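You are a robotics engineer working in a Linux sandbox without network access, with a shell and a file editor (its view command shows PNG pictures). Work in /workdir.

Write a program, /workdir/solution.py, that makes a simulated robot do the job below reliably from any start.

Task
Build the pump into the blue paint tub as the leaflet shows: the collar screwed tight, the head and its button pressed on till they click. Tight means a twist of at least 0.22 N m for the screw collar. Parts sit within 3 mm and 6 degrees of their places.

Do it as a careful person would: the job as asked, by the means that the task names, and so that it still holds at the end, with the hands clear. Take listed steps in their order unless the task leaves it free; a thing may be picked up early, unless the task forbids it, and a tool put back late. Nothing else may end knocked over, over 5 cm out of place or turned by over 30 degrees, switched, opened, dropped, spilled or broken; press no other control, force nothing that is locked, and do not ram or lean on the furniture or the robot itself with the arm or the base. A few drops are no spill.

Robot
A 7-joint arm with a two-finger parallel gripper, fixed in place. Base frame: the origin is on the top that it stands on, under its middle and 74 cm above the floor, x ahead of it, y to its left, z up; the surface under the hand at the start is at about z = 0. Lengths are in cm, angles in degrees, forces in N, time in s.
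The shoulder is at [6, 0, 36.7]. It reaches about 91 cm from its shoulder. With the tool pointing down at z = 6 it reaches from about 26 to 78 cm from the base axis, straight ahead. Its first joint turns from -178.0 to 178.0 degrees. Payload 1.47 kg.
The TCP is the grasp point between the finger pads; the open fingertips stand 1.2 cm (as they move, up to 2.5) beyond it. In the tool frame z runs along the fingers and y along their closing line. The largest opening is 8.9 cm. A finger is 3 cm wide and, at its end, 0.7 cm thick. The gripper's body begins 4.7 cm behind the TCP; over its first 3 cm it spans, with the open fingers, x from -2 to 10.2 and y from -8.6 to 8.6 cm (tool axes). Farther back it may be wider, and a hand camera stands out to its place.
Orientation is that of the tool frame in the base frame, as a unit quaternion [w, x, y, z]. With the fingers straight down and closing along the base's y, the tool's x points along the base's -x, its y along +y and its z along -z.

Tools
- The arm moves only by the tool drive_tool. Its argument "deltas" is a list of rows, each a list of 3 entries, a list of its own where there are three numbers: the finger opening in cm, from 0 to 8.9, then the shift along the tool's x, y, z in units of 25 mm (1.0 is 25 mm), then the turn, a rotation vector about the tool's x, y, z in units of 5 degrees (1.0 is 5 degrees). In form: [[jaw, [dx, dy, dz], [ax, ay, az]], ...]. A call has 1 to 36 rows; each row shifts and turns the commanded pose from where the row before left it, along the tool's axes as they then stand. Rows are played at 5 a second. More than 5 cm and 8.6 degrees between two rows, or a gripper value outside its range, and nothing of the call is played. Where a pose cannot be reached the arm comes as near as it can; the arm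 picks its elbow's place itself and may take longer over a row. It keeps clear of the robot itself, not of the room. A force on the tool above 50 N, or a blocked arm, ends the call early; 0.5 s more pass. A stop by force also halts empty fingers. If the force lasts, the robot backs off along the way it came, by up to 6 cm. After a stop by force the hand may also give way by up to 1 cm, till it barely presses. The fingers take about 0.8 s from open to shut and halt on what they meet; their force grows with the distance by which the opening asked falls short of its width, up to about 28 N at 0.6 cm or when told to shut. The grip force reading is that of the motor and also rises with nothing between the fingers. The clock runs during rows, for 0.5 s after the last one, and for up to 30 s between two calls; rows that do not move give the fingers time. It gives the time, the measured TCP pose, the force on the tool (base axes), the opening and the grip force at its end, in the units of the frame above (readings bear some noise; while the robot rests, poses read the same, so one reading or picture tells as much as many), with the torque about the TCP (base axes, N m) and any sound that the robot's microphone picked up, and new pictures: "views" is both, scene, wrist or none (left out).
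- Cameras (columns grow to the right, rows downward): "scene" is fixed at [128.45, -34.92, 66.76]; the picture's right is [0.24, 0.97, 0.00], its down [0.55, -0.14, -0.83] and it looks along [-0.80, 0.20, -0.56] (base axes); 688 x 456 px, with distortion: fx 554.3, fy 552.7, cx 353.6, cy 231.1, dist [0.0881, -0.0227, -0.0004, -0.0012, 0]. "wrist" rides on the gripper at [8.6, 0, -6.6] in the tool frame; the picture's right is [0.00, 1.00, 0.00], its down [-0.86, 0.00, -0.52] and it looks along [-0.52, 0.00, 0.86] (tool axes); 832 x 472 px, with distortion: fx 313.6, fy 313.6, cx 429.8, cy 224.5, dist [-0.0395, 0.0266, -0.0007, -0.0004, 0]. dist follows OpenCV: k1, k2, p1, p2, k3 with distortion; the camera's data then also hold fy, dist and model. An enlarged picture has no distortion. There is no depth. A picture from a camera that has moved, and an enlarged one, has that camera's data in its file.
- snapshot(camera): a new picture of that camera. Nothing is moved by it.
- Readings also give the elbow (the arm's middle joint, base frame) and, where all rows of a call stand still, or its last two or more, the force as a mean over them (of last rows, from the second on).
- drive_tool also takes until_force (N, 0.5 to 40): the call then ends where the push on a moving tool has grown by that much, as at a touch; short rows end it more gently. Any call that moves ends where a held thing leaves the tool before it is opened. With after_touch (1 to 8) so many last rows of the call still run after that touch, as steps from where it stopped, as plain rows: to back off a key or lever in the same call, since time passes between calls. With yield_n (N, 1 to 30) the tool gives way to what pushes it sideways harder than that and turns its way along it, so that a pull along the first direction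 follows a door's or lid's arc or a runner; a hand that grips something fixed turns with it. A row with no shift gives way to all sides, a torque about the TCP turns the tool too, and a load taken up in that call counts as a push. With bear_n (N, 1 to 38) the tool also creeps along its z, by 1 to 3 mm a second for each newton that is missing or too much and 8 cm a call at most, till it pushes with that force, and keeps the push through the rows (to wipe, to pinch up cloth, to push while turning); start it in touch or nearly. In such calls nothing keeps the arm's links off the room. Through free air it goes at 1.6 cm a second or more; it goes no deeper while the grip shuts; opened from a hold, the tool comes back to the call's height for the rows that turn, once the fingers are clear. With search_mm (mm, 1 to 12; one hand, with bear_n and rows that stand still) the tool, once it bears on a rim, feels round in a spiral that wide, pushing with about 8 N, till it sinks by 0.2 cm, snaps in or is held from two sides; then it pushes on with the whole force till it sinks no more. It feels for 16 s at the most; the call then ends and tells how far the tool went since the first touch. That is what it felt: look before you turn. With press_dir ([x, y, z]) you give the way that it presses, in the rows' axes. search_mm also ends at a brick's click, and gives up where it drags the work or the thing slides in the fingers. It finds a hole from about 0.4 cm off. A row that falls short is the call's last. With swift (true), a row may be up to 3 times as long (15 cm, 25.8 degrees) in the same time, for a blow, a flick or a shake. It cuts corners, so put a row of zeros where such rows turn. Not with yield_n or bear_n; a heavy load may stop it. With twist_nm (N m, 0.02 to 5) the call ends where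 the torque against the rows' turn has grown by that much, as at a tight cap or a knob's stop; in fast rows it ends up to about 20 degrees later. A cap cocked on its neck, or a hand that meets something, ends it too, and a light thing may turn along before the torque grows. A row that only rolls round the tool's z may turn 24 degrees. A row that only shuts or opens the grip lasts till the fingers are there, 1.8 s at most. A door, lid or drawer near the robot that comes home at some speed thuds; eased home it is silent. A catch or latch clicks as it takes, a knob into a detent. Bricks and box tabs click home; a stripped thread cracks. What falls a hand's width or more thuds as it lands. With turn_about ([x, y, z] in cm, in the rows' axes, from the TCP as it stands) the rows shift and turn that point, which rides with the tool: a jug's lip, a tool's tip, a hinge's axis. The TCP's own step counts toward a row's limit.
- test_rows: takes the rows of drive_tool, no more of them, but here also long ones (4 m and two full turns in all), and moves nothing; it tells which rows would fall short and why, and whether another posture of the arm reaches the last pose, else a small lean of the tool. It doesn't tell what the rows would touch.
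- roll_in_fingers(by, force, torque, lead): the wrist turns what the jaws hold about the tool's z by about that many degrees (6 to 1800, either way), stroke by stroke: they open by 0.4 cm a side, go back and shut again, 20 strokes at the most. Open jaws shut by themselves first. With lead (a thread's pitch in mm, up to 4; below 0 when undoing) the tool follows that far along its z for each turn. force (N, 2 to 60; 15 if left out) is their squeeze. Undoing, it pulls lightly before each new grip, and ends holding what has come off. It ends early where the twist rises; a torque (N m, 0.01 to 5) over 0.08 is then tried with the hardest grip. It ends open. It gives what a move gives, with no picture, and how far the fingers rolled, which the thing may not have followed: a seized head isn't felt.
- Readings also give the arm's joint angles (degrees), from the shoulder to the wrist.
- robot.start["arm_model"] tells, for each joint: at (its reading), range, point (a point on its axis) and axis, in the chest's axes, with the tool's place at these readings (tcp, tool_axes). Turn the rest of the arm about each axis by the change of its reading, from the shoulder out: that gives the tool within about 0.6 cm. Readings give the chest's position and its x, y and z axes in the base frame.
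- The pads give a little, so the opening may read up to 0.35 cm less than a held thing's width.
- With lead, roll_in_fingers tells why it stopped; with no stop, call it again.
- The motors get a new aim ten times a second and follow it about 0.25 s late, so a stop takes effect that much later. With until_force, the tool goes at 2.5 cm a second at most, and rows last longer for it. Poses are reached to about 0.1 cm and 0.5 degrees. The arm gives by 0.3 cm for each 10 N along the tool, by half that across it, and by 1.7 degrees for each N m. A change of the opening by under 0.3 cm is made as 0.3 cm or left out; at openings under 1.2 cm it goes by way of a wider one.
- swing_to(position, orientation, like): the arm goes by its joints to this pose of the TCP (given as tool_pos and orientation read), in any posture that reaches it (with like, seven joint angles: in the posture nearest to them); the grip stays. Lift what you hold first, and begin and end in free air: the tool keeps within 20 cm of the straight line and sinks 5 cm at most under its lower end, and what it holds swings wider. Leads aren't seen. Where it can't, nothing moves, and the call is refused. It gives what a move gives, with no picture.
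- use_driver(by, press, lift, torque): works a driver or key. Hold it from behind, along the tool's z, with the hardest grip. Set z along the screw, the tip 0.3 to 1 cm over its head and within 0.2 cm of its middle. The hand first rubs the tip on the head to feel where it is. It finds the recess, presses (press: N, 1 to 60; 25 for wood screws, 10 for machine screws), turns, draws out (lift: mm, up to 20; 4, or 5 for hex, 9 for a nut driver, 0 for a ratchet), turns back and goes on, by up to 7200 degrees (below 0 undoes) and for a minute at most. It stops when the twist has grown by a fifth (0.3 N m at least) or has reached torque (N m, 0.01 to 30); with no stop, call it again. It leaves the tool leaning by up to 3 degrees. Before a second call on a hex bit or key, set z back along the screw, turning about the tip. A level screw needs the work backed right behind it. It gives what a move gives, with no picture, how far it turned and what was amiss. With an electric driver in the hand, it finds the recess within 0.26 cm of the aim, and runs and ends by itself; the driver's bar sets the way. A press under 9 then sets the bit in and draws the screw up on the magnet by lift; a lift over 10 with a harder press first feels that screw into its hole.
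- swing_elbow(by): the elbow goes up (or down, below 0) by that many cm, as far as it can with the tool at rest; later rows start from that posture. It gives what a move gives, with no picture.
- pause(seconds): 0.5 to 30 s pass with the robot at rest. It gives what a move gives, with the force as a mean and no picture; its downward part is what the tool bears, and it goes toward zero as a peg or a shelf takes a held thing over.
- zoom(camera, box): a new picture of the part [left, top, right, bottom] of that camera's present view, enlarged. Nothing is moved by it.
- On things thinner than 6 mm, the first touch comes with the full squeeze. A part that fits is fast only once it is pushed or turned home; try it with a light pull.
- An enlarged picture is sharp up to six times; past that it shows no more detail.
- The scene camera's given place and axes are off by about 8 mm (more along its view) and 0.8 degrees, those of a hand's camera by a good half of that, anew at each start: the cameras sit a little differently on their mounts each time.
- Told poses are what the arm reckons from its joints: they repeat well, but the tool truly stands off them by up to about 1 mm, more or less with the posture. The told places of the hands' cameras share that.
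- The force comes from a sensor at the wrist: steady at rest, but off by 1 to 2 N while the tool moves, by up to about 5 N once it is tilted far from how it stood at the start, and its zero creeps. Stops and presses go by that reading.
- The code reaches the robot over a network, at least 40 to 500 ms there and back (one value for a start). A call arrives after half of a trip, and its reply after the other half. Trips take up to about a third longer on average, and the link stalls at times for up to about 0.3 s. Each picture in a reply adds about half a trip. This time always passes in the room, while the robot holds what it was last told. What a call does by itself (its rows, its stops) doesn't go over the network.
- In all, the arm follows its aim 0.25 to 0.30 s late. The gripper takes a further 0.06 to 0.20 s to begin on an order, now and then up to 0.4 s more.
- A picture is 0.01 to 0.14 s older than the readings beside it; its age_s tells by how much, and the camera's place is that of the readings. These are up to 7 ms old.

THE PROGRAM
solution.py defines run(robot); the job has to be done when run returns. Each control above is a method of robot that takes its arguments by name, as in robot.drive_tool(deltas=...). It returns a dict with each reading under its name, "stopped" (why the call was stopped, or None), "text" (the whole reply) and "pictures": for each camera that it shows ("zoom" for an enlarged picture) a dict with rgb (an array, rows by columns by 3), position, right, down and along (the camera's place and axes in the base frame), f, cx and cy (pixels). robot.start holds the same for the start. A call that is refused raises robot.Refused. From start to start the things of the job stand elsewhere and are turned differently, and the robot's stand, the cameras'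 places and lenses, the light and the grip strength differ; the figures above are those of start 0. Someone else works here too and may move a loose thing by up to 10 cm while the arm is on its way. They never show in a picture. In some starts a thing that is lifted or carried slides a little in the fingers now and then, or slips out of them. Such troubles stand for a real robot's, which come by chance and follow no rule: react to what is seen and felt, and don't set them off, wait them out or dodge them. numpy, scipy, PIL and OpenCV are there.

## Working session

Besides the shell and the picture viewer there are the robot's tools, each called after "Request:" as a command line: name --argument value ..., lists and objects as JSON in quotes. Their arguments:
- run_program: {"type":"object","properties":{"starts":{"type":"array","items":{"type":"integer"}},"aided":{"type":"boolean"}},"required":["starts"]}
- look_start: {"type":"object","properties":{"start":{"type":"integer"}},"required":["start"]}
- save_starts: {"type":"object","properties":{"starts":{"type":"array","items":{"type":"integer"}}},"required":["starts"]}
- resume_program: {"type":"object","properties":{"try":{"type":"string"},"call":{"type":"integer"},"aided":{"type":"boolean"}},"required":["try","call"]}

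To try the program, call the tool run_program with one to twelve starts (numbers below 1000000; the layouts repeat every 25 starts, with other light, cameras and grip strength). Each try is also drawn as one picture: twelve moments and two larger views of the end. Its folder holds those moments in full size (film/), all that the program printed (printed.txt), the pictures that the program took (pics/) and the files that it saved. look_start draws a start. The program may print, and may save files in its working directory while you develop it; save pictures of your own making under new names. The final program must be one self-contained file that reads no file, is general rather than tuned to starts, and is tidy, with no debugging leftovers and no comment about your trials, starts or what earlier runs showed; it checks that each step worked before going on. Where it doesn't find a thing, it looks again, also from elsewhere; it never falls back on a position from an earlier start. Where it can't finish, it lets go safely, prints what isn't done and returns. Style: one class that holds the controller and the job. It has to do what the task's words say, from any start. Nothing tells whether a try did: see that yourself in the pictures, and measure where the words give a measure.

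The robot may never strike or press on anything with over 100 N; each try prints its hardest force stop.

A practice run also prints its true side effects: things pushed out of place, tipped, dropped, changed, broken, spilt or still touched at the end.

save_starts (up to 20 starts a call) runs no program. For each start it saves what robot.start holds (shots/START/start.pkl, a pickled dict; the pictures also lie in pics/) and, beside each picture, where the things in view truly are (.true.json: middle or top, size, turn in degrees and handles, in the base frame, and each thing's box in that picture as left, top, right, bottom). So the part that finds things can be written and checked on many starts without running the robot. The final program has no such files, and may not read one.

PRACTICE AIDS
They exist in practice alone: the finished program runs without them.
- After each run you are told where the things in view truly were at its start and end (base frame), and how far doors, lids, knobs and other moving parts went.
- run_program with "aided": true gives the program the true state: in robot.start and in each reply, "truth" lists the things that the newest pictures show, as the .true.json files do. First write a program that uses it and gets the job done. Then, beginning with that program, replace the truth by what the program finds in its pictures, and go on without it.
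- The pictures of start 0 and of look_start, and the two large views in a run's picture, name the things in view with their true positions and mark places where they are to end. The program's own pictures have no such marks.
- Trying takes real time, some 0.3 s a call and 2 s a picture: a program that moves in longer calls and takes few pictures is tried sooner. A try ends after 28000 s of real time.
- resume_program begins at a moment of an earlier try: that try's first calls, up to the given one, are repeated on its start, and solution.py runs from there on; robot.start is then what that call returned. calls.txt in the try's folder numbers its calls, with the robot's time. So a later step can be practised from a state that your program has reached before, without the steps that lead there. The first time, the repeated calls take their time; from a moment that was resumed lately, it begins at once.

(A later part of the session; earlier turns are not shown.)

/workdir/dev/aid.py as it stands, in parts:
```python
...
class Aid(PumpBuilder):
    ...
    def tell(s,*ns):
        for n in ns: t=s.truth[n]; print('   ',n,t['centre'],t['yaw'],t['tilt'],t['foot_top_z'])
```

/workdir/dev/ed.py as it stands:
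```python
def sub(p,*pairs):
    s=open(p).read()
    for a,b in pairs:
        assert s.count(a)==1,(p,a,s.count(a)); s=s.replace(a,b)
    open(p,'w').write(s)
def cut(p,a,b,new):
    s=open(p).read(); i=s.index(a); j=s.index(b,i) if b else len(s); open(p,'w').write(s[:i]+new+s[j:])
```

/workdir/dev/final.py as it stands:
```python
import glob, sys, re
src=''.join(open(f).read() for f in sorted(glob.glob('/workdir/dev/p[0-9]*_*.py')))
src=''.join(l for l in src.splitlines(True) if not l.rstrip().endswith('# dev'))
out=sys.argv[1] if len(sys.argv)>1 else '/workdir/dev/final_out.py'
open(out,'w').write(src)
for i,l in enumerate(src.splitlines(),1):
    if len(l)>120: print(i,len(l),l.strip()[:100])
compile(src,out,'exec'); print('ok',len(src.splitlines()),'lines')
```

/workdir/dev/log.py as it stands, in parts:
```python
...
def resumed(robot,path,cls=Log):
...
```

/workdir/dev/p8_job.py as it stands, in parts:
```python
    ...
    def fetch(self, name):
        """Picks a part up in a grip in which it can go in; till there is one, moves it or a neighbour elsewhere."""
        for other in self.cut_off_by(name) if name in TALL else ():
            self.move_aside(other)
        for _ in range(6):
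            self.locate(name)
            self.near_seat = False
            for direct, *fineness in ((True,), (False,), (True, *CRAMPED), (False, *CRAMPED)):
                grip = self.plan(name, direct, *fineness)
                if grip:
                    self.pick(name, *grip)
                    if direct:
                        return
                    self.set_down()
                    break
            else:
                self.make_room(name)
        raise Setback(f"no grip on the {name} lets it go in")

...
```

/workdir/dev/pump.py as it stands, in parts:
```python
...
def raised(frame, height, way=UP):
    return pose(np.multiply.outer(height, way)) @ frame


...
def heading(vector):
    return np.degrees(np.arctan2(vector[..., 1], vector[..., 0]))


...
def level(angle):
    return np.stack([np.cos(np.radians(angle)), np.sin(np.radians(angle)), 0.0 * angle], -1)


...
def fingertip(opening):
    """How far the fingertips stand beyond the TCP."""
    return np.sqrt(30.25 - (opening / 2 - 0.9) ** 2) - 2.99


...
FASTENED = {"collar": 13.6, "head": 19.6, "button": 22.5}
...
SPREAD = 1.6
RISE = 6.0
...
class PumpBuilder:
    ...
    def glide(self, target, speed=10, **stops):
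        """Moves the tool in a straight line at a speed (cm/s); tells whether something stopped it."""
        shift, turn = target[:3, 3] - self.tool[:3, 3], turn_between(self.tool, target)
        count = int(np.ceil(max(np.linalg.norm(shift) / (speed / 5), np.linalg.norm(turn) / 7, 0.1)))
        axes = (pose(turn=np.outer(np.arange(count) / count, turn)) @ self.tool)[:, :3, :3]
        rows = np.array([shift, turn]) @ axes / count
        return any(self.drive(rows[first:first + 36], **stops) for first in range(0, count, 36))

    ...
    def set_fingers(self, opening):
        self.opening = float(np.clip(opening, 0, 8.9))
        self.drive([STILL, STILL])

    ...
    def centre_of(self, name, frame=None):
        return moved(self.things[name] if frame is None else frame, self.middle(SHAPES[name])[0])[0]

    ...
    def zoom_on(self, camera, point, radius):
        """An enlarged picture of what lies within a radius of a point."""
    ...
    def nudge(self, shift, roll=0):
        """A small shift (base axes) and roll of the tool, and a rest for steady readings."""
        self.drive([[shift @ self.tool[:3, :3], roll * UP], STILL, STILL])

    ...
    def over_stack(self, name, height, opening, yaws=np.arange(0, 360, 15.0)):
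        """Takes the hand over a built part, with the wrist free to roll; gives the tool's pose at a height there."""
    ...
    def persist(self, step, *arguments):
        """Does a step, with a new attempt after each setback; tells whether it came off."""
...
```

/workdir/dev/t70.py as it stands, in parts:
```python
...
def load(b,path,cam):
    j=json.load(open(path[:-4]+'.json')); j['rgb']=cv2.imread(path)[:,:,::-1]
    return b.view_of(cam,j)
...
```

```bash
cd /workdir && cat solution.py | head -3 && cat runs/058_start109/log.txt | cut -c1-200 && grep -n "def align_head" -A32 dev/p8_job.py
```

```text
import sys; sys.path.insert(0,'/workdir/dev')
from rdrop import run
   stack ['scene'] [0.14 0.01] 0.57 err [ 0.08 -0.03  0.01] 
[11|876|17|v1] label 55.0 err 0.0
[14|879|21|v1] spout sup 0.89 off 2.9 err [ 0.09  0.02 -0.01] lean 2/1 yaw 0.1
    aside [0.08 0.19 0.  ]
   stack ['scene'] [0.13 0.01] 0.55 err [ 0.07 -0.03  0.01] 
[33|906|58|v2] label 55.3 err 0.2
[36|910|62|v2] spout sup 0.88 off 0.1 err [ 0.09 -0.02  0.01] lean 2/1 yaw 0.1
    aside [-0.12  0.07  0.  ]
[36|910|62|v3] !! spout True
[36|910|62|v3] !! DONE
252:    def align_head(self):
253-        """Looks whether the head is on the tub's axis with its spout over the middle of the label, and sets it so."""
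254-        for leeway in (0.2, 0.22, 0.25, 0.28):
255-            self.follow_tub()
256-            self.label = self.label_heading()
257-            view = self.look_at(self.centre_of("head"), 7, 24, skip=[*STEPS, "tub"])
258-            frame, shown = self.measure_part("head", self.things["head"], [view], [0.3, 0.3, 0.05, 1, 1, 8], 0.5)
259-            tub, button = (self.measure(SHAPES[name], self.things[name], [view], [0.4, 0.4, 0, 0, 0, 0], 0.5,
260-                                        self.screens(name))[0] for name in ("tub", "button"))
261-            off, aside = wrapped(self.label - heading(frame[:3, 0])), (button - tub)[:3, 3] * [1, 1, 0]
262-            self.report("spout", frame, shown, off, view)  # dev
263-            self.report("aside", aside)  # dev
264-            if shown < 0.5:
265-                raise Setback("the spout was not seen")
266-            self.things["head"] = frame
267-            if abs(off) < 2.5 and np.linalg.norm(aside) < leeway:
268-                return
269-            width, (bottom, _) = GRIPS["head"][:2]
270-            target = self.over_stack("head", FASTENED["head"] + bottom + fingertip(width), width + SPREAD,
271-                                     heading(frame[:3, 0]) + np.array([0, 180]))
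272-            if self.glide(target, until_force=6):
273-                raise Setback("the fingers met something beside the head")
274-            self.set_fingers(0)
275-            self.nudge(-aside.clip(-0.3, 0.3))
276-            self.glide(self.tool @ spin(-np.clip(off, -60, 60)), twist_nm=0.4)
277-            self.set_fingers(width + SPREAD)
278-            self.glide(raised(self.tool, RISE), 6)
279-        raise Setback("the head does not stay as it is set")
280-
281-    # The job
282-
283-    def back_off(self):
284-        """After a setback: up from whatever is near, and no part left in the fingers."""
```

```bash
cd /workdir && cat > dev/rpush.py <<'EOF'
from log import *
def run(robot):
    b=resumed(robot,'/workdir/runs/047_start109/v069_spout.pkl')
    def truth(tag):
        b.zoom_on('scene',b.centre_of('head'),10); T=b.truth
        pump.print(tag,'button-tub',np.subtract(T['button']['centre'],T['tub']['centre']).round(2),'yaw',T['head']['yaw']-T['tub']['yaw'],'z',T['head']['centre'][2],T['button']['foot_top_z'],T['tub']['centre'])
    try:
        truth('start'); b.persist(b.align_head); truth('first')
        for k in range(4):
            w=3.8; h=heading(b.things['head'][:3,0])
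            t=b.over_stack('head',FASTENED['head']+1.8+fingertip(w),w+SPREAD,h+np.array([0,180]))
            b.glide(t,until_force=6); b.set_fingers(0); b.nudge(.4*level(h+90.*k)); b.set_fingers(w+SPREAD); b.glide(raised(b.tool,RISE),6)
            truth('pushed %d'%k); ok=b.persist(b.align_head); truth('after %s'%ok)
    except Exception: pump.print(traceback.format_exc())
EOF
printf "import sys; sys.path.insert(0,'/workdir/dev')\nfrom rpush import run\n" > solution.py
```

```text
(no output)
```

Request:
resume_program --try "047_start109" --call 615 --aided true

```text
start 109: the program ran to its end; ended at 1686 s after 616 calls; force stops 0; side effects: none; picture: runs/059_start109/film.png
truly, at the start (base frame, cm): blue paint tub middle [41.6, 36.3, 7.5], turned 149.0 degrees; pump barrel middle [39.0, 14.2, 1.5], turned 176.0 degrees; valve ball middle [39.9, 22.4, 0.7], turned 171.0 degrees; pump spring middle [56.4, 31.4, 2.0], turned -19.0 degrees; pump piston middle [12.2, 45.4, 4.3], turned 16.0 degrees; guide bush middle [75.1, 31.0, 1.0], turned -169.0 degrees; lock sleeve middle [85.6, 14.7, 1.3], turned -59.0 degrees; screw collar middle [31.3, 17.6, 1.5], turned -92.0 degrees; pump head middle [67.3, 39.3, 5.6], turned 94.0 degrees; blue button middle [7.9, 40.2, 0.9], turned 50.0 degrees; well rack middle [23.0, 31.0, 2.4], turned 0.0 degrees; leaflet middle [43.0, 57.7, 13.3], turned 0.0 degrees; peg rack middle [64.6, 31.1, 2.7], turned 4.0 degrees
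truly, at the end (base frame, cm): blue paint tub middle [41.6, 36.4, 7.5], turned 145.0 degrees; lock sleeve middle [41.6, 36.4, 17.9], turned -85.0 degrees; screw collar middle [41.6, 36.4, 15.1], turned 18.0 degrees; pump head middle [43.4, 38.9, 21.4], turned 145.0 degrees; blue button middle [41.5, 36.4, 23.6], turned -76.0 degrees; leaflet middle [43.0, 57.7, 13.3], turned 0.0 degrees; well rack middle [23.0, 31.0, 2.4], turned 0.0 degrees
[2|863|2|v1] start button-tub [ 0.1  0.2 15.9] yaw -3.0 z 21.3 [22.5, 24.3] [41.6, 36.4, 7.5]
[41|913|66|v3] first button-tub [ 0.  0. 16.] yaw 0.0 z 21.3 [22.6, 24.4] [41.6, 36.4, 7.5]
[53|931|90|v3] pushed 0 button-tub [-0.1 -0.1 16.1] yaw 0.0 z 21.4 [22.7, 24.4] [41.6, 36.4, 7.5]
[67|945|106|v4] after True button-tub [-0.1 -0.1 16.1] yaw 0.0 z 21.4 [22.7, 24.4] [41.6, 36.4, 7.5]
[79|963|130|v4] pushed 1 button-tub [ 0.1 -0.1 16.1] yaw -1.0 z 21.4 [22.6, 24.5] [41.6, 36.4, 7.5]
[93|978|146|v5] after True button-tub [ 0.1 -0.1 16.1] yaw -1.0 z 21.4 [22.6, 24.5] [41.6, 36.4, 7.5]
[105|995|170|v5] pushed 2 button-tub [ 0.3  0.3 16.1] yaw 0.0 z 21.2 [22.6, 24.5] [41.6, 36.4, 7.5]
[202|1126|348|v9] setback: the head does not stay as it is set
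[294|1255|522|v13] setback: the head does not stay as it is set
[377|1363|672|v17] after True button-tub [ 0.   0.2 16.1] yaw 1.0 z 21.2 [22.6, 24.6] [41.6, 36.4, 7.5]
[389|1382|700|v17] pushed 3 button-tub [-0.1  0.2 16.1] yaw 1.0 z 21.2 [22.6, 24.6] [41.6, 36.4, 7.5]
[486|1509|886|v21] setback: the head does not stay as it is set
[580|1638|1061|v25] setback: the head does not stay as it is set
[616|1686|1118|v27] after True button-tub [-0.1  0.  16.1] yaw 0.0 z 21.4 [22.6, 24.5] [41.6, 36.4, 7.5]
```

```bash
cd /workdir && grep "aside\|!!\|heard\|STOP" runs/059_start109/log.txt | cut -c1-60 | tr '\n' ';' | sed 's/  */ /g'; echo; sed -n 139,152p runs/047_start109/log.txt | cut -c1-420; python - <<'EOF'
import pickle,glob
for d in ('047_start109','058_start109','059_start109','056_start139','030_start75','040_start49'):
    for f in sorted(glob.glob('/workdir/runs/%s/v*_spout.pkl'%d))[::1 if d[:3]!='059' else 5]:
        T=pickle.load(open(f,'rb'))['truth']; print(f[14:-10],[(T[n]['centre'][2],T[n]['tilt'],T[n]['foot_top_z']) for n in('head','button')])
EOF
```

```text
[2|863|2|v1] !! start button-tub [ 0.1 0.2 15.9] yaw -3.0 z; aside [0.08 0.18 0. ]; aside [-0.07 0.06 0. ];[41|913|66|v3] !! first button-tub [ 0. 0. 16.] yaw 0.0 z 2;[53|931|90|v3] !! pushed 0 button-tub [-0.1 -0.1 16.1] yaw 0; aside [-0.13 -0.03 0. ];[67|945|106|v4] !! after True button-tub [-0.1 -0.1 16.1] ya;[79|963|130|v4] !! pushed 1 button-tub [ 0.1 -0.1 16.1] yaw ; aside [ 0.07 -0.11 0. ];[93|978|146|v5] !! after True button-tub [ 0.1 -0.1 16.1] ya;[105|995|170|v5] !! pushed 2 button-tub [ 0.3 0.3 16.1] yaw; aside [0.24 0.31 0. ]; aside [0.27 0.36 0. ]; aside [0.14 0.23 0. ]; aside [0.32 0.4 0. ];[202|1126|348|v9] !! setback: the head does not stay as it i; aside [0.09 0.18 0. ]; aside [0.19 0.38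 0. ]; aside [0.04 0.26 0. ]; aside [0.16 0.44 0. ];[294|1255|522|v13] !! setback: the head does not stay as it ; aside [0.06 0.31 0. ]; aside [0.07 0.36 0. ]; aside [-0.03 0.27 0. ]; aside [-0.04 0.26 0. ];[377|1363|672|v17] !! after True button-tub [ 0. 0.2 16.1];[389|1382|700|v17] !! pushed 3 button-tub [-0.1 0.2 16.1] y; aside [-0.12 0.27 0. ]; aside [-0.19 0.23 0. ]; aside [-0.2 0.22 0. ]; aside [-0.25 0.21 0. ];[486|1509|886|v21] !! setback: the head does not stay as it ; aside [-0.28 0.19 0. ]; aside [-0.22 0.14 0. ]; aside [-0.3 0.16 0. ]; aside [-0.31 0.09 0. ];[580|1638|1061|v25] !! setback: the head does not stay as it; aside [-0.24 0.1 0. ]; aside [-0.21 0.04 0. ];[616|1686|1118|v27] !! after True button-tub [-0.1 0. 16.1;
   stack ['scene'] [ 0.02 -0.01] 0.73 err [0.12 0.04 0.01] lea
[531|759|1156|v63] locate button 1.41 ['0.87@0', '0.40@180', '0.39@44'] [ 8.   40.18  0.04] err [ 0.1  -0.02 -0.01] lean 0/0
   plan button direct  lean 0 [-0.    0.    3.28] 0.2s
[535|765|1161|v65] pick button sup 0.94 d 0.04 err [ 0.13 -0.04  0.01] lean 0/0 tool lean 0
   stack ['scene'] [ 0.02 -0.01] 0.74 err [0.12 0.04 0.01] lea
   stack ['wrist', 'scene'] [-0.05  0.02] 0.80 err [0.04 0.07 0.01] lea
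[552|784|1181|v66] held button sup ['0.86', '0.61'] err [ 0.05  0.02 -0.  ] lean 0/0 slid [-0.   -0.06 -0.03] [-0. -0.  0.] | head err [-0.03  0.03 -0.04] lean 2/2 yaw 0.0
 26.08/2 26.08/4 26.07/7   entry [0. 0.] z 22.79 [-0.6 -0.8  7. ] None
   lowered z 22.79 want 22.65 [-0.6 -0.8  7. ] None
   stack ['wrist', 'scene'] [ 0.06 -0.02] 0.60 err [0.1  0.05 0.01] lea
[571|804|1230|v67] seated button 0.94/0.95 [ 0.06  0.18 22.72] err [ 0.01  0.06 -0.03] lean 1/1
 26.81/3 26.81/4 26.80/6 26.79/8 26.79/10 26.78/11 26.77/13 26.77/14 26.76/16 26.75/17 26.73/19 26.72/20 26.70/22 26.68/23 26.67/25 26.67/26   heard snap drive_tool
 26.60/28[606|846|1358|v68] seated button 0.80/0.94 [ 0.21  0.22 22.61] err [ 0.07 -0.01  0.06] lean 1/1
   stack ['scene'] [ 0.08 -0.02] 0.62 err [0.13 0.04 0.01] lea
047_start109/v069 [(21.3, 1, [19.4, 23.2]), (23.4, 1, [22.5, 24.3])]
058_start109/v001 [(21.3, 1, [19.4, 23.2]), (23.5, 1, [22.6, 24.4])]
058_start109/v002 [(21.3, 1, [19.4, 23.2]), (23.5, 1, [22.6, 24.4])]
059_start109/v001 [(21.3, 1, [19.4, 23.2]), (23.5, 1, [22.6, 24.4])]
059_start109/v006 [(21.1, 5, [18.9, 23.4]), (23.6, 5, [22.6, 24.6])]
059_start109/v011 [(21.2, 4, [19.1, 23.3]), (23.6, 4, [22.6, 24.6])]
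059_start109/v016 [(21.2, 4, [19.1, 23.4]), (23.6, 4, [22.6, 24.6])]
059_start109/v021 [(21.3, 4, [19.3, 23.4]), (23.6, 4, [22.6, 24.6])]
059_start109/v026 [(21.4, 3, [19.5, 23.4]), (23.6, 3, [22.6, 24.5])]
056_start139/v059 [(21.3, 0, [19.5, 23.2]), (23.4, 0, [22.5, 24.3])]
056_start139/v060 [(21.3, 0, [19.5, 23.2]), (23.4, 0, [22.5, 24.3])]
030_start75/v059 [(21.3, 1, [19.4, 23.2]), (23.4, 1, [22.5, 24.3])]
030_start75/v060 [(21.3, 1, [19.4, 23.2]), (23.4, 1, [22.5, 24.3])]
040_start49/v060 [(21.3, 0, [19.5, 23.2]), (23.4, 0, [22.5, 24.3])]
040_start49/v061 [(21.3, 0, [19.5, 23.2]), (23.4, 0, [22.6, 24.3])]
```

```bash
cd /workdir && python - <<'EOF'
import sys,json; sys.path.insert(0,'dev')
from ed import *
sub('/workdir/dev/p8_job.py',('(0.2, 0.22, 0.25, 0.28)','(0.24, 0.26, 0.28, 0.3)'),('self.nudge(-aside.clip(-0.3, 0.3))','self.nudge(-0.6 * aside.clip(-0.3, 0.3))'))
sub('/workdir/dev/rpush.py',("/workdir/runs/047_start109/v069_spout.pkl","/workdir/runs/056_start138/v059_spout.pkl"),
("'z',T['head']['centre'][2],","'tilt',T['head']['tilt'],"),
("b.nudge(.4*level(h+90.*k));","o=np.subtract(b.truth['button']['centre'],b.truth['tub']['centre'])*[1,1,0]; b.nudge(.3*level(h+[0,90.,0,180,270,0][k])-o);"),
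("range(4)","range(6)"))
EOF
ls runs/056_start138/*spout.pkl; tail -2 runs/056_start138/calls.txt
```

```text
runs/056_start138/v059_spout.pkl
559 746.0 s pause
560 746.0 s zoom
```

Request:
resume_program --try "056_start138" --call 557 --aided true

```text
start 138: the program ran to its end; ended at 990 s after 215 calls; force stops 0; side effects: none; picture: runs/060_start138/film.png
truly, at the start (base frame, cm): blue paint tub middle [44.8, 18.5, 7.5], turned -7.0 degrees; pump barrel middle [57.5, 24.3, 1.5], turned -178.0 degrees; valve ball middle [57.9, 8.0, 0.7], turned 94.0 degrees; pump spring middle [49.9, -1.5, 2.0], turned 83.0 degrees; pump piston middle [31.1, 19.2, 5.1], turned 98.0 degrees; guide bush middle [53.0, -9.9, 1.0], turned 10.0 degrees; lock sleeve middle [75.2, -0.3, 1.3], turned -23.0 degrees; screw collar middle [26.7, 26.8, 1.5], turned 152.0 degrees; pump head middle [72.5, 25.9, 5.6], turned 85.0 degrees; blue button middle [17.8, 11.9, 0.9], turned 73.0 degrees; well rack middle [28.8, 10.0, 2.4], turned 1.0 degrees
truly, at the end (base frame, cm): blue paint tub middle [44.7, 18.5, 7.5], turned -12.0 degrees; lock sleeve middle [44.8, 18.5, 17.9], turned -67.0 degrees; screw collar middle [44.7, 18.5, 15.1], turned -130.0 degrees; pump head middle [44.2, 15.4, 21.4], turned -12.0 degrees; blue button middle [44.9, 18.5, 23.5], turned -153.0 degrees; well rack middle [28.8, 10.0, 2.4], turned 1.0 degrees; leaflet middle [48.0, 42.7, 13.3], turned 0.0 degrees
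[2|744|2|v1] start button-tub [ 0.1 -0.1 15.9] yaw 2.0 tilt 0 [22.5, 24.3] [44.7, 18.5, 7.5]
[18|760|21|v2] first button-tub [ 0.1 -0.1 15.9] yaw 2.0 tilt 0 [22.5, 24.3] [44.7, 18.5, 7.5]
[27|774|38|v2] pushed 0 button-tub [ 0.1 -0.2 16. ] yaw 2.0 tilt 1 [22.6, 24.3] [44.7, 18.5, 7.5]
[41|787|53|v3] after True button-tub [ 0.1 -0.2 16. ] yaw 2.0 tilt 1 [22.6, 24.3] [44.7, 18.5, 7.5]
[50|800|75|v3] pushed 1 button-tub [ 0.1  0.  15.9] yaw 1.0 tilt 0 [22.6, 24.3] [44.7, 18.5, 7.5]
[64|814|90|v4] after True button-tub [ 0.1  0.  15.9] yaw 1.0 tilt 0 [22.6, 24.3] [44.7, 18.5, 7.5]
[73|827|110|v4] pushed 2 button-tub [ 0.2  0.1 15.9] yaw 1.0 tilt 2 [22.5, 24.4] [44.7, 18.5, 7.5]
[87|841|125|v5] after True button-tub [ 0.2  0.1 15.9] yaw 1.0 tilt 2 [22.5, 24.4] [44.7, 18.5, 7.5]
[99|857|147|v5] pushed 3 button-tub [ 0.2  0.  16. ] yaw 3.0 tilt 2 [22.5, 24.4] [44.7, 18.5, 7.5]
[113|871|163|v6] after True button-tub [ 0.2  0.  16. ] yaw 3.0 tilt 2 [22.5, 24.4] [44.7, 18.5, 7.5]
[125|886|184|v6] pushed 4 button-tub [ 0.3  0.  16. ] yaw 3.0 tilt 3 [22.5, 24.4] [44.7, 18.5, 7.5]
[164|930|238|v8] after True button-tub [ 0.2 -0.1 16. ] yaw 1.0 tilt 3 [22.5, 24.4] [44.7, 18.5, 7.5]
[176|945|258|v8] pushed 5 button-tub [ 0.3 -0.2 16. ] yaw 0.0 tilt 3 [22.5, 24.4] [44.7, 18.5, 7.5]
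[215|989|309|v10] after True button-tub [ 0.2  0.  16. ] yaw 0.0 tilt 3 [22.5, 24.4] [44.7, 18.5, 7.5]
```

```bash
cd /workdir && grep "aside" runs/060_start138/log.txt | tr '\n' ';' | sed 's/  */ /g'; echo; python dev/final.py && cp dev/final_out.py dev/final_v8.py && cp dev/final_out.py solution.py && cp dev/p[0-9]*_*.py dev/bak8/ && diff dev/final_v7.py solution.py; awk 'length>120' solution.py | wc -l; head -14 solution.py
```

```text
 aside [ 0.09 -0.03 0. ]; aside [ 0.13 -0.2 0. ]; aside [0.07 0.07 0. ]; aside [0.19 0.13 0. ]; aside [ 0.18 -0.01 0. ]; aside [ 0.32 -0.02 0. ]; aside [ 0.25 -0.05 0. ]; aside [ 0.28 -0.18 0. ]; aside [0.26 0.03 0. ];
ok 1949 lines
1800,1802c1800,1802
<     def aim_spout(self):
<         """Looks whether the spout stands over the middle of the label, and turns the head till it does."""
<         for _ in range(4):
---
>     def align_head(self):
>         """Looks whether the head is on the tub's axis with its spout over the middle of the label, and sets it so."""
>         for leeway in (0.24, 0.26, 0.28, 0.3):
1807c1807,1809
<             off = wrapped(self.label - heading(frame[:3, 0]))
---
>             tub, button = (self.measure(SHAPES[name], self.things[name], [view], [0.4, 0.4, 0, 0, 0, 0], 0.5,
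>                                         self.screens(name))[0] for name in ("tub", "button"))
>             off, aside = wrapped(self.label - heading(frame[:3, 0])), (button - tub)[:3, 3] * [1, 1, 0]
1811c1813
<             if abs(off) < 2.5:
---
>             if abs(off) < 2.5 and np.linalg.norm(aside) < leeway:
1818a1821
>             self.nudge(-0.6 * aside.clip(-0.3, 0.3))
1822c1825
<         raise Setback("the spout does not stay over the middle of the label")
---
>         raise Setback("the head does not stay as it is set")
1941c1944
<         return [] if self.persist(self.aim_spout) else ["the spout is not over the middle of the label"]
---
>         return [] if self.persist(self.align_head) else ["the head is not lined up with the tub and its label"]
0
"""Builds the paint pump into the blue tub, in the order of the leaflet.

Lengths are in cm, angles in degrees and forces in N. A pose is a 4 x 4 matrix in the base frame.
A part's own frame has its origin under its middle and its z along its axis, upward as it is built in.
"""
import contextlib
import functools
import itertools

import cv2
import numpy as np
from scipy.spatial.transform import Rotation

UP = np.array([0.0, 0.0, 1.0])
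```

Request:
run_program --starts '[152,153,154,155,156,157,158,159]'

```text
start 152: the program ran to its end; ended at 761 s after 577 calls; force stops 0; side effects: none; picture: runs/061_start152/film.png
truly, at the start (base frame, cm): blue paint tub middle [44.3, 24.0, 7.5], turned 4.0 degrees; pump barrel middle [48.5, 41.0, 1.5], turned 93.0 degrees; valve ball middle [31.3, 19.2, 0.7], turned 38.0 degrees; pump spring middle [51.4, 37.4, 2.0], turned 47.0 degrees; pump piston middle [37.2, 36.6, 4.3], turned -3.0 degrees; guide bush middle [63.1, 28.1, 1.8], turned -33.0 degrees; lock sleeve middle [56.6, 14.5, 1.3], turned 171.0 degrees; screw collar middle [18.9, 11.2, 1.5], turned -15.0 degrees; pump head middle [71.1, 33.4, 5.6], turned 76.0 degrees; blue button middle [13.4, 45.8, 0.9], turned 41.0 degrees; peg rack middle [66.0, 26.4, 2.7], turned -14.0 degrees; well rack middle [23.0, 31.0, 2.4], turned 0.0 degrees; leaflet middle [44.2, 55.7, 13.3], turned 1.0 degrees
truly, at the end (base frame, cm): blue paint tub middle [44.1, 23.9, 7.5], turned -5.0 degrees; lock sleeve middle [44.1, 23.8, 17.9], turned 126.0 degrees; screw collar middle [44.1, 23.9, 15.1], turned -75.0 degrees; pump head middle [43.8, 20.7, 21.3], turned -5.0 degrees; blue button middle [44.1, 23.8, 23.4], turned -64.0 degrees; well rack middle [23.0, 31.0, 2.4], turned 0.0 degrees
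The pump is built in.

start 153: the program ran to its end; ended at 753 s after 567 calls; force stops 0; side effects: none; picture: runs/061_start153/film.png
truly, at the start (base frame, cm): blue paint tub middle [47.8, 21.1, 7.5], turned -173.0 degrees; pump barrel middle [19.8, 46.3, 1.5], turned 157.0 degrees; valve ball middle [57.6, 36.7, 0.7], turned 91.0 degrees; pump spring middle [71.0, 43.7, 2.0], turned 7.0 degrees; pump piston middle [33.3, 13.9, 4.3], turned 43.0 degrees; guide bush middle [70.4, 14.1, 1.0], turned 1.0 degrees; lock sleeve middle [62.5, 43.9, 1.3], turned -82.0 degrees; screw collar middle [42.8, 36.7, 1.5], turned -1.0 degrees; pump head middle [70.4, 37.0, 5.6], turned 86.0 degrees; blue button middle [51.0, 37.2, 0.9], turned 157.0 degrees; well rack middle [28.0, 31.0, 2.4], turned 0.0 degrees
truly, at the end (base frame, cm): blue paint tub middle [47.8, 21.1, 7.5], turned -179.0 degrees; lock sleeve middle [47.9, 21.2, 17.9], turned -113.0 degrees; screw collar middle [47.8, 21.1, 15.1], turned 82.0 degrees; pump head middle [47.8, 24.4, 21.3], turned -179.0 degrees; blue button middle [47.9, 21.2, 23.4], turned -173.0 degrees; well rack middle [28.0, 31.0, 2.4], turned 0.0 degrees; leaflet middle [48.0, 57.7, 13.3], turned 0.0 degrees; peg rack middle [66.7, 29.3, 2.7], turned -4.0 degrees
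The pump is built in.

start 154: the program ran to its end; ended at 960 s after 606 calls; force stops 0; side effects: none; picture: runs/061_start154/film.png
truly, at the start (base frame, cm): blue paint tub middle [42.3, 31.6, 7.5], turned -7.0 degrees; pump barrel middle [29.7, 32.1, 1.5], turned -178.0 degrees; pump spring middle [53.2, 21.8, 2.0], turned 41.0 degrees; pump piston middle [29.5, 15.4, 4.3], turned -104.0 degrees; guide bush middle [43.7, 19.8, 1.0], turned -93.0 degrees; lock sleeve middle [76.1, 23.4, 1.3], turned 138.0 degrees; screw collar middle [10.6, 36.0, 1.5], turned -159.0 degrees; pump head middle [70.0, 34.2, 5.6], turned 93.0 degrees; blue button middle [33.0, 43.0, 0.9], turned -143.0 degrees; well rack middle [23.0, 31.0, 2.4], turned 0.0 degrees; leaflet middle [43.0, 57.7, 13.3], turned 0.0 degrees
truly, at the end (base frame, cm): blue paint tub middle [42.4, 31.6, 7.5], turned -10.0 degrees; lock sleeve middle [42.4, 31.4, 17.9], turned 94.0 degrees; screw collar middle [42.4, 31.6, 15.1], turned -109.0 degrees; pump head middle [41.9, 28.3, 21.3], turned -10.0 degrees; blue button middle [42.4, 31.4, 23.4], turned 38.0 degrees; well rack middle [23.0, 31.0, 2.4], turned 0.0 degrees; leaflet middle [43.0, 57.7, 13.3], turned 0.0 degrees
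setback: the button is not between the fingers as it should be
The pump is built in.

start 155: the program ran to its end; ended at 907 s after 642 calls; force stops 0; side effects: none; picture: runs/061_start155/film.png
truly, at the start (base frame, cm): blue paint tub middle [30.1, 31.4, 7.5], turned -178.0 degrees; pump barrel middle [13.9, 38.8, 1.5], turned 158.0 degrees; valve ball middle [33.4, 43.9, 0.7], turned 0.0 degrees; pump spring middle [41.6, 44.4, 2.0], turned 107.0 degrees; pump piston middle [19.6, 71.5, 4.3], turned -135.0 degrees; guide bush middle [31.2, 7.6, 1.0], turned 80.0 degrees; lock sleeve middle [26.0, -3.5, 1.3], turned 139.0 degrees; screw collar middle [14.0, 62.2, 1.5], turned -62.0 degrees; pump head middle [38.7, 14.7, 5.6], turned 4.0 degrees; blue button middle [37.2, 48.8, 0.9], turned -3.0 degrees; leaflet middle [56.6, 38.7, 13.3], turned -89.0 degrees; peg rack middle [30.5, 17.4, 2.7], turned -86.0 degrees; well rack middle [31.0, 57.0, 2.4], turned -90.0 degrees
truly, at the end (base frame, cm): blue paint tub middle [30.0, 31.3, 7.5], turned 177.0 degrees; lock sleeve middle [30.1, 31.4, 17.9], turned 111.0 degrees; screw collar middle [30.0, 31.3, 15.1], turned 154.0 degrees; pump head middle [30.3, 34.5, 21.3], turned 176.0 degrees; blue button middle [30.1, 31.3, 23.4], turned -123.0 degrees; peg rack middle [30.5, 17.4, 2.7], turned -86.0 degrees; leaflet middle [56.6, 38.7, 13.3], turned -89.0 degrees; well rack middle [31.0, 57.0, 2.4], turned -90.0 degrees
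setback: the arm was stopped on its way (the held thing left the tool; the commanded pose is now the measured one)
The pump is built in.

start 156: the program ran to its end; ended at 779 s after 567 calls; force stops 0; side effects: none; picture: runs/061_start156/film.png
truly, at the start (base frame, cm): blue paint tub middle [53.6, 16.0, 7.5], turned 153.0 degrees; pump barrel middle [46.9, 40.1, 1.5], turned 69.0 degrees; valve ball middle [38.7, 3.0, 0.7], turned -45.0 degrees; pump spring middle [57.2, 32.9, 2.0], turned -49.0 degrees; pump piston middle [21.4, 39.8, 4.3], turned -50.0 degrees; guide bush middle [39.6, 31.2, 1.0], turned -39.0 degrees; lock sleeve middle [65.4, 2.8, 1.3], turned 118.0 degrees; screw collar middle [9.8, 24.4, 1.5], turned -160.0 degrees; pump head middle [78.3, 37.5, 5.6], turned 71.0 degrees; blue button middle [35.7, 14.7, 0.9], turned 94.0 degrees; well rack middle [28.0, 31.0, 2.4], turned 0.0 degrees; leaflet middle [44.6, 57.3, 13.3], turned 0.0 degrees
truly, at the end (base frame, cm): blue paint tub middle [53.5, 16.0, 7.5], turned 150.0 degrees; lock sleeve middle [53.4, 15.9, 17.9], turned 62.0 degrees; screw collar middle [53.5, 16.0, 15.1], turned 40.0 degrees; pump head middle [55.0, 18.6, 21.3], turned 150.0 degrees; blue button middle [53.4, 15.9, 23.4], turned 20.0 degrees; well rack middle [28.0, 31.0, 2.4], turned 0.0 degrees; peg rack middle [72.6, 30.9, 2.7], turned -19.0 degrees; leaflet middle [44.6, 57.3, 13.3], turned 0.0 degrees
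The pump is built in.

start 157: the program ran to its end; ended at 855 s after 578 calls; force stops 0; side effects: none; picture: runs/061_start157/film.png
truly, at the start (base frame, cm): blue paint tub middle [41.1, 12.5, 7.5], turned 84.0 degrees; pump barrel middle [35.8, 31.0, 1.5], turned 9.0 degrees; valve ball middle [24.7, 32.1, 0.7], turned 91.0 degrees; pump spring middle [52.6, 16.7, 2.0], turned 103.0 degrees; pump piston middle [8.9, 43.0, 4.3], turned -109.0 degrees; guide bush middle [67.6, 23.6, 1.0], turned 59.0 degrees; lock sleeve middle [71.4, 32.0, 1.3], turned -164.0 degrees; screw collar middle [2.0, 36.1, 1.5], turned 74.0 degrees; pump head middle [61.2, 39.0, 5.6], turned 90.0 degrees; blue button middle [24.9, 20.6, 0.9], turned 88.0 degrees; leaflet middle [41.3, 55.2, 13.3], turned -1.0 degrees; peg rack middle [58.0, 31.0, 2.7], turned 0.0 degrees; well rack middle [18.0, 31.0, 2.4], turned 0.0 degrees
truly, at the end (base frame, cm): blue paint tub middle [40.8, 12.4, 7.5], turned 80.0 degrees; lock sleeve middle [40.7, 12.3, 17.9], turned 151.0 degrees; screw collar middle [40.8, 12.4, 15.1], turned 137.0 degrees; pump head middle [43.8, 11.8, 21.3], turned 80.0 degrees; blue button middle [40.7, 12.3, 23.4], turned 42.0 degrees
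setback: the bush is not between the fingers as it should be
The pump is built in.

start 158: the program ran to its end; ended at 819 s after 579 calls; force stops 0; side effects: none; picture: runs/061_start158/film.png
truly, at the start (base frame, cm): blue paint tub middle [57.1, -16.8, 7.5], turned 38.0 degrees; pump barrel middle [37.3, -5.3, 2.3], turned -10.0 degrees; valve ball middle [27.6, 3.1, 0.7], turned -41.0 degrees; pump spring middle [70.3, -25.2, 2.8], turned 26.0 degrees; pump piston middle [35.0, 16.6, 4.3], turned 88.0 degrees; guide bush middle [73.2, -36.5, 1.0], turned -25.0 degrees; lock sleeve middle [61.1, -5.1, 1.3], turned 73.0 degrees; screw collar middle [40.9, -14.7, 1.5], turned -37.0 degrees; pump head middle [76.2, -23.2, 5.6], turned 47.0 degrees; blue button middle [54.2, -0.6, 0.9], turned 57.0 degrees; well rack middle [41.7, 2.1, 2.4], turned -45.0 degrees; leaflet middle [75.5, 4.7, 13.3], turned -43.0 degrees
truly, at the end (base frame, cm): blue paint tub middle [57.1, -16.8, 7.5], turned 33.0 degrees; lock sleeve middle [57.1, -16.8, 17.9], turned 46.0 degrees; screw collar middle [57.1, -16.8, 15.1], turned -110.0 degrees; pump head middle [58.9, -19.3, 21.3], turned 35.0 degrees; blue button middle [57.1, -16.8, 23.4], turned 117.0 degrees; leaflet middle [75.5, 4.7, 13.3], turned -43.0 degrees; peg rack middle [68.3, -26.8, 2.7], turned -43.0 degrees; well rack middle [41.7, 2.1, 2.4], turned -45.0 degrees
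The pump is built in.

start 159: the program ran to its end; ended at 797 s after 581 calls; force stops 0; side effects: none; picture: runs/061_start159/film.png
truly, at the start (base frame, cm): blue paint tub middle [41.6, 36.3, 7.5], turned 148.0 degrees; pump barrel middle [39.0, 14.1, 1.5], turned 176.0 degrees; valve ball middle [39.9, 22.4, 0.7], turned 171.0 degrees; pump spring middle [56.4, 31.3, 2.0], turned -19.0 degrees; pump piston middle [12.2, 45.4, 4.3], turned 16.0 degrees; guide bush middle [75.1, 31.0, 1.0], turned -169.0 degrees; lock sleeve middle [85.6, 14.7, 1.3], turned -59.0 degrees; screw collar middle [31.3, 17.6, 1.5], turned -92.0 degrees; pump head middle [67.3, 39.3, 5.6], turned 94.0 degrees; blue button middle [7.9, 40.2, 0.9], turned 50.0 degrees
truly, at the end (base frame, cm): blue paint tub middle [41.6, 36.2, 7.5], turned 144.0 degrees; lock sleeve middle [41.5, 36.3, 17.9], turned -102.0 degrees; screw collar middle [41.6, 36.2, 15.1], turned 31.0 degrees; pump head middle [43.3, 38.8, 21.3], turned 143.0 degrees; blue button middle [41.5, 36.3, 23.4], turned -54.0 degrees; leaflet middle [43.0, 57.7, 13.3], turned 0.0 degrees; well rack middle [23.0, 31.0, 2.4], turned 0.0 degrees
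The pump is built in.
```

Request:
run_program --starts '[160,161,162,163,164,165,166,167]'

```text
start 160: the program ran to its end; ended at 872 s after 557 calls; force stops 0; side effects: none; picture: runs/062_start160/film.png
truly, at the start (base frame, cm): blue paint tub middle [54.3, -12.0, 7.5], turned -45.0 degrees; pump barrel middle [26.8, -9.9, 1.8], turned 142.0 degrees; valve ball middle [29.3, 5.8, 0.7], turned -9.0 degrees; pump spring middle [76.1, -17.6, 2.0], turned -104.0 degrees; pump piston middle [40.0, -17.4, 4.3], turned -93.0 degrees; guide bush middle [71.1, -29.8, 1.0], turned 74.0 degrees; lock sleeve middle [50.7, -36.0, 1.3], turned -136.0 degrees; screw collar middle [40.9, -6.9, 1.5], turned -45.0 degrees; pump head middle [69.6, -21.7, 5.6], turned 47.0 degrees; blue button middle [17.9, -9.1, 0.9], turned -76.0 degrees; leaflet middle [60.5, 9.2, 13.3], turned -45.0 degrees; well rack middle [34.6, 2.1, 2.4], turned -45.0 degrees; peg rack middle [61.8, -25.4, 2.7], turned -43.0 degrees
truly, at the end (base frame, cm): blue paint tub middle [54.3, -11.9, 7.5], turned -51.0 degrees; lock sleeve middle [54.4, -12.0, 17.9], turned -136.0 degrees; screw collar middle [54.3, -11.9, 15.1], turned -1.0 degrees; pump head middle [51.9, -14.0, 21.3], turned -52.0 degrees; blue button middle [54.4, -12.1, 23.4], turned -167.0 degrees; leaflet middle [60.5, 9.2, 13.3], turned -45.0 degrees; well rack middle [34.6, 2.1, 2.4], turned -45.0 degrees; peg rack middle [61.8, -25.4, 2.7], turned -43.0 degrees
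The pump is built in.

start 161: the program ran to its end; ended at 897 s after 632 calls; force stops 0; side effects: none; picture: runs/062_start161/film.png
truly, at the start (base frame, cm): blue paint tub middle [62.2, -8.8, 7.5], turned 44.0 degrees; pump barrel middle [28.0, 6.3, 1.5], turned -27.0 degrees; valve ball middle [47.0, 27.7, 0.7], turned 27.0 degrees; pump spring middle [56.8, -23.6, 2.0], turned -52.0 degrees; pump piston middle [32.4, -13.6, 4.3], turned -92.0 degrees; guide bush middle [72.7, -40.2, 1.0], turned -64.0 degrees; lock sleeve middle [47.5, -9.9, 1.3], turned -15.0 degrees; screw collar middle [45.5, 1.5, 1.5], turned 54.0 degrees; pump head middle [76.3, -25.2, 5.6], turned 34.0 degrees; blue button middle [42.1, 21.7, 0.9], turned -35.0 degrees; well rack middle [38.2, 5.7, 2.4], turned -45.0 degrees; leaflet middle [70.1, 10.9, 13.3], turned -45.0 degrees; peg rack middle [67.8, -27.0, 2.7], turned -56.0 degrees
truly, at the end (base frame, cm): blue paint tub middle [62.1, -8.8, 7.5], turned 35.0 degrees; lock sleeve middle [62.2, -8.8, 17.9], turned -57.0 degrees; screw collar middle [62.1, -8.8, 15.1], turned 129.0 degrees; pump head middle [64.1, -11.3, 21.3], turned 37.0 degrees; blue button middle [62.2, -8.8, 23.4], turned -169.0 degrees; leaflet middle [70.1, 10.9, 13.3], turned -45.0 degrees; peg rack middle [67.8, -27.0, 2.7], turned -56.0 degrees; well rack middle [38.2, 5.7, 2.4], turned -45.0 degrees
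setback: the arm was stopped on its way (the held thing left the tool; the commanded pose is now the measured one)
The pump is built in.

start 162: the program ran to its end; ended at 1049 s after 732 calls; force stops 0; side effects: none; picture: runs/062_start162/film.png
truly, at the start (base frame, cm): blue paint tub middle [57.8, -6.6, 7.5], turned 137.0 degrees; pump barrel middle [36.4, -8.9, 1.5], turned -21.0 degrees; valve ball middle [27.0, 4.5, 0.7], turned 54.0 degrees; pump spring middle [40.5, -34.3, 2.0], turned -152.0 degrees; pump piston middle [46.1, 0.5, 4.3], turned -133.0 degrees; guide bush middle [78.9, -28.0, 1.0], turned 165.0 degrees; lock sleeve middle [82.4, -21.4, 1.3], turned -22.0 degrees; screw collar middle [45.2, -16.4, 1.5], turned -127.0 degrees; pump head middle [73.4, -15.7, 5.6], turned 49.0 degrees; blue button middle [24.3, -4.9, 0.9], turned 30.0 degrees; well rack middle [38.2, 5.7, 2.4], turned -45.0 degrees; leaflet middle [78.4, 2.6, 13.3], turned -45.0 degrees; peg rack middle [65.8, -19.7, 2.7], turned -41.0 degrees
truly, at the end (base frame, cm): blue paint tub middle [57.9, -6.7, 7.5], turned 131.0 degrees; lock sleeve middle [58.0, -6.8, 17.9], turned 11.0 degrees; screw collar middle [57.9, -6.7, 15.1], turned 9.0 degrees; pump head middle [60.3, -4.7, 21.3], turned 130.0 degrees; blue button middle [57.9, -6.8, 23.4], turned 165.0 degrees; leaflet middle [78.5, 2.7, 13.3], turned -45.0 degrees; well rack middle [38.2, 5.7, 2.4], turned -45.0 degrees; peg rack middle [72.1, -18.7, 2.7], turned 15.0 degrees
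setback: the bush is not between the fingers as it should be
The pump is built in.

start 163: the program ran to its end; ended at 820 s after 567 calls; force stops 0; side effects: none; picture: runs/062_start163/film.png
truly, at the start (base frame, cm): blue paint tub middle [44.8, 18.6, 7.5], turned -7.0 degrees; pump barrel middle [57.5, 24.3, 1.5], turned -178.0 degrees; valve ball middle [57.9, 8.0, 0.7], turned 94.0 degrees; pump spring middle [49.9, -1.5, 2.0], turned 83.0 degrees; pump piston middle [31.1, 19.2, 5.1], turned 98.0 degrees; guide bush middle [53.0, -9.8, 1.0], turned 10.0 degrees; lock sleeve middle [75.2, -0.3, 1.3], turned -23.0 degrees; screw collar middle [26.7, 26.8, 1.5], turned 152.0 degrees; pump head middle [72.5, 26.0, 5.6], turned 85.0 degrees; blue button middle [17.8, 11.9, 0.9], turned 73.0 degrees; leaflet middle [48.0, 42.7, 13.3], turned 0.0 degrees; well rack middle [28.8, 10.0, 2.4], turned 1.0 degrees
truly, at the end (base frame, cm): blue paint tub middle [44.8, 18.6, 7.5], turned -13.0 degrees; lock sleeve middle [44.6, 18.6, 17.9], turned -50.0 degrees; screw collar middle [44.8, 18.6, 15.1], turned -145.0 degrees; pump head middle [44.0, 15.5, 21.3], turned -13.0 degrees; blue button middle [44.6, 18.6, 23.4], turned 43.0 degrees; well rack middle [28.8, 10.0, 2.4], turned 1.0 degrees; leaflet middle [48.0, 42.7, 13.3], turned 0.0 degrees
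The pump is built in.

start 164: the program ran to its end; ended at 775 s after 584 calls; force stops 0; side effects: none; picture: runs/062_start164/film.png
truly, at the start (base frame, cm): blue paint tub middle [37.8, 16.4, 7.5], turned 61.0 degrees; pump barrel middle [55.0, 25.1, 1.5], turned -149.0 degrees; valve ball middle [30.3, 30.3, 0.7], turned 177.0 degrees; pump spring middle [73.3, 17.5, 2.0], turned 169.0 degrees; pump piston middle [50.4, 11.3, 4.3], turned 90.0 degrees; guide bush middle [44.7, 32.9, 1.0], turned 26.0 degrees; lock sleeve middle [43.3, 2.7, 1.3], turned -13.0 degrees; screw collar middle [13.1, 31.8, 1.5], turned -58.0 degrees; pump head middle [69.6, 26.7, 5.6], turned 85.0 degrees; blue button middle [38.8, 30.6, 0.9], turned 18.0 degrees; leaflet middle [43.0, 47.7, 13.3], turned 0.0 degrees; peg rack middle [65.8, 19.0, 2.7], turned -5.0 degrees; well rack middle [23.0, 21.0, 2.4], turned 0.0 degrees
truly, at the end (base frame, cm): blue paint tub middle [37.7, 16.4, 7.5], turned 57.0 degrees; lock sleeve middle [37.7, 16.4, 17.9], turned -26.0 degrees; screw collar middle [37.7, 16.4, 15.1], turned 10.0 degrees; pump head middle [40.3, 14.7, 21.3], turned 57.0 degrees; blue button middle [37.7, 16.4, 23.4], turned -42.0 degrees; well rack middle [23.0, 21.0, 2.4], turned 0.0 degrees; leaflet middle [43.0, 47.7, 13.3], turned 0.0 degrees
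The pump is built in.

start 165: the program ran to its end; ended at 829 s after 610 calls; force stops 0; side effects: none; picture: runs/062_start165/film.png
truly, at the start (base frame, cm): blue paint tub middle [50.3, -15.6, 7.5], turned -52.0 degrees; pump barrel middle [34.6, -7.0, 1.7], turned -134.0 degrees; valve ball middle [40.9, 2.7, 1.5], turned -168.0 degrees; pump spring middle [41.2, -5.0, 2.0], turned 54.0 degrees; pump piston middle [26.3, 9.0, 4.3], turned -161.0 degrees; guide bush middle [62.0, -10.3, 1.0], turned -165.0 degrees; lock sleeve middle [67.4, -33.6, 1.3], turned -45.0 degrees; screw collar middle [50.2, 4.1, 1.5], turned 31.0 degrees; pump head middle [74.4, -20.8, 5.6], turned 48.0 degrees; blue button middle [34.3, 13.4, 0.9], turned -43.0 degrees; well rack middle [37.6, 4.3, 2.4], turned -48.0 degrees; leaflet middle [72.3, 6.6, 13.3], turned -49.0 degrees
truly, at the end (base frame, cm): blue paint tub middle [50.4, -15.5, 7.5], turned -55.0 degrees; lock sleeve middle [50.4, -15.4, 17.9], turned -45.0 degrees; screw collar middle [50.4, -15.5, 15.1], turned 170.0 degrees; pump head middle [47.9, -17.2, 21.3], turned -54.0 degrees; blue button middle [50.4, -15.4, 23.4], turned -104.0 degrees; well rack middle [37.6, 4.3, 2.4], turned -48.0 degrees; peg rack middle [66.7, -24.5, 2.7], turned -42.0 degrees
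The pump is built in.

start 166: the program ran to its end; ended at 783 s after 554 calls; force stops 0; side effects: none; picture: runs/062_start166/film.png
truly, at the start (base frame, cm): blue paint tub middle [48.0, 30.9, 7.5], turned -152.0 degrees; pump barrel middle [2.0, 34.1, 1.5], turned -67.0 degrees; valve ball middle [34.7, 14.2, 0.7], turned -78.0 degrees; pump spring middle [50.3, 10.3, 2.0], turned 99.0 degrees; pump piston middle [21.8, 22.5, 5.1], turned 135.0 degrees; guide bush middle [73.5, 22.4, 1.0], turned 93.0 degrees; lock sleeve middle [65.9, 11.6, 1.3], turned -179.0 degrees; screw collar middle [42.6, 12.4, 1.5], turned -96.0 degrees; pump head middle [66.2, 34.0, 5.6], turned 90.0 degrees; blue button middle [7.2, 27.7, 0.9], turned 45.0 degrees; peg rack middle [63.0, 26.0, 2.7], turned 0.0 degrees
truly, at the end (base frame, cm): blue paint tub middle [48.0, 30.9, 7.5], turned -159.0 degrees; lock sleeve middle [48.0, 30.8, 17.9], turned -164.0 degrees; screw collar middle [48.0, 30.9, 15.1], turned 130.0 degrees; pump head middle [46.9, 33.7, 21.3], turned -160.0 degrees; blue button middle [48.0, 30.8, 23.4], turned 44.0 degrees; leaflet middle [42.7, 52.5, 13.3], turned 0.0 degrees; well rack middle [24.7, 26.2, 2.4], turned 3.0 degrees; peg rack middle [63.0, 26.0, 2.7], turned 0.0 degrees
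The pump is built in.

start 167: the program ran to its end; ended at 1094 s after 649 calls; force stops 0; side effects: none; picture: runs/062_start167/film.png
truly, at the start (base frame, cm): blue paint tub middle [44.8, 8.4, 7.5], turned -89.0 degrees; pump barrel middle [23.5, 11.1, 1.5], turned -93.0 degrees; valve ball middle [38.8, 37.0, 0.7], turned 2.0 degrees; pump spring middle [53.8, 29.5, 2.0], turned 174.0 degrees; pump piston middle [24.5, 23.3, 5.1], turned 78.0 degrees; guide bush middle [45.7, 28.6, 1.0], turned 106.0 degrees; lock sleeve middle [41.9, 21.4, 1.3], turned -24.0 degrees; screw collar middle [13.9, 41.2, 1.5], turned 133.0 degrees; pump head middle [71.2, 34.4, 5.6], turned 102.0 degrees; blue button middle [32.0, 26.1, 0.9], turned -157.0 degrees; well rack middle [23.4, 27.8, 2.4], turned 3.0 degrees; leaflet middle [51.8, 51.6, 13.3], turned 3.0 degrees
truly, at the end (base frame, cm): blue paint tub middle [44.7, 8.3, 7.5], turned -91.0 degrees; lock sleeve middle [44.6, 8.3, 17.9], turned -99.0 degrees; screw collar middle [44.7, 8.3, 15.1], turned -164.0 degrees; pump head middle [41.4, 8.3, 21.3], turned -89.0 degrees; blue button middle [44.6, 8.3, 23.4], turned 143.0 degrees
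setback: the arm was stopped on its way (the held thing left the tool; the commanded pose is now the measured one)
The pump is built in.
```

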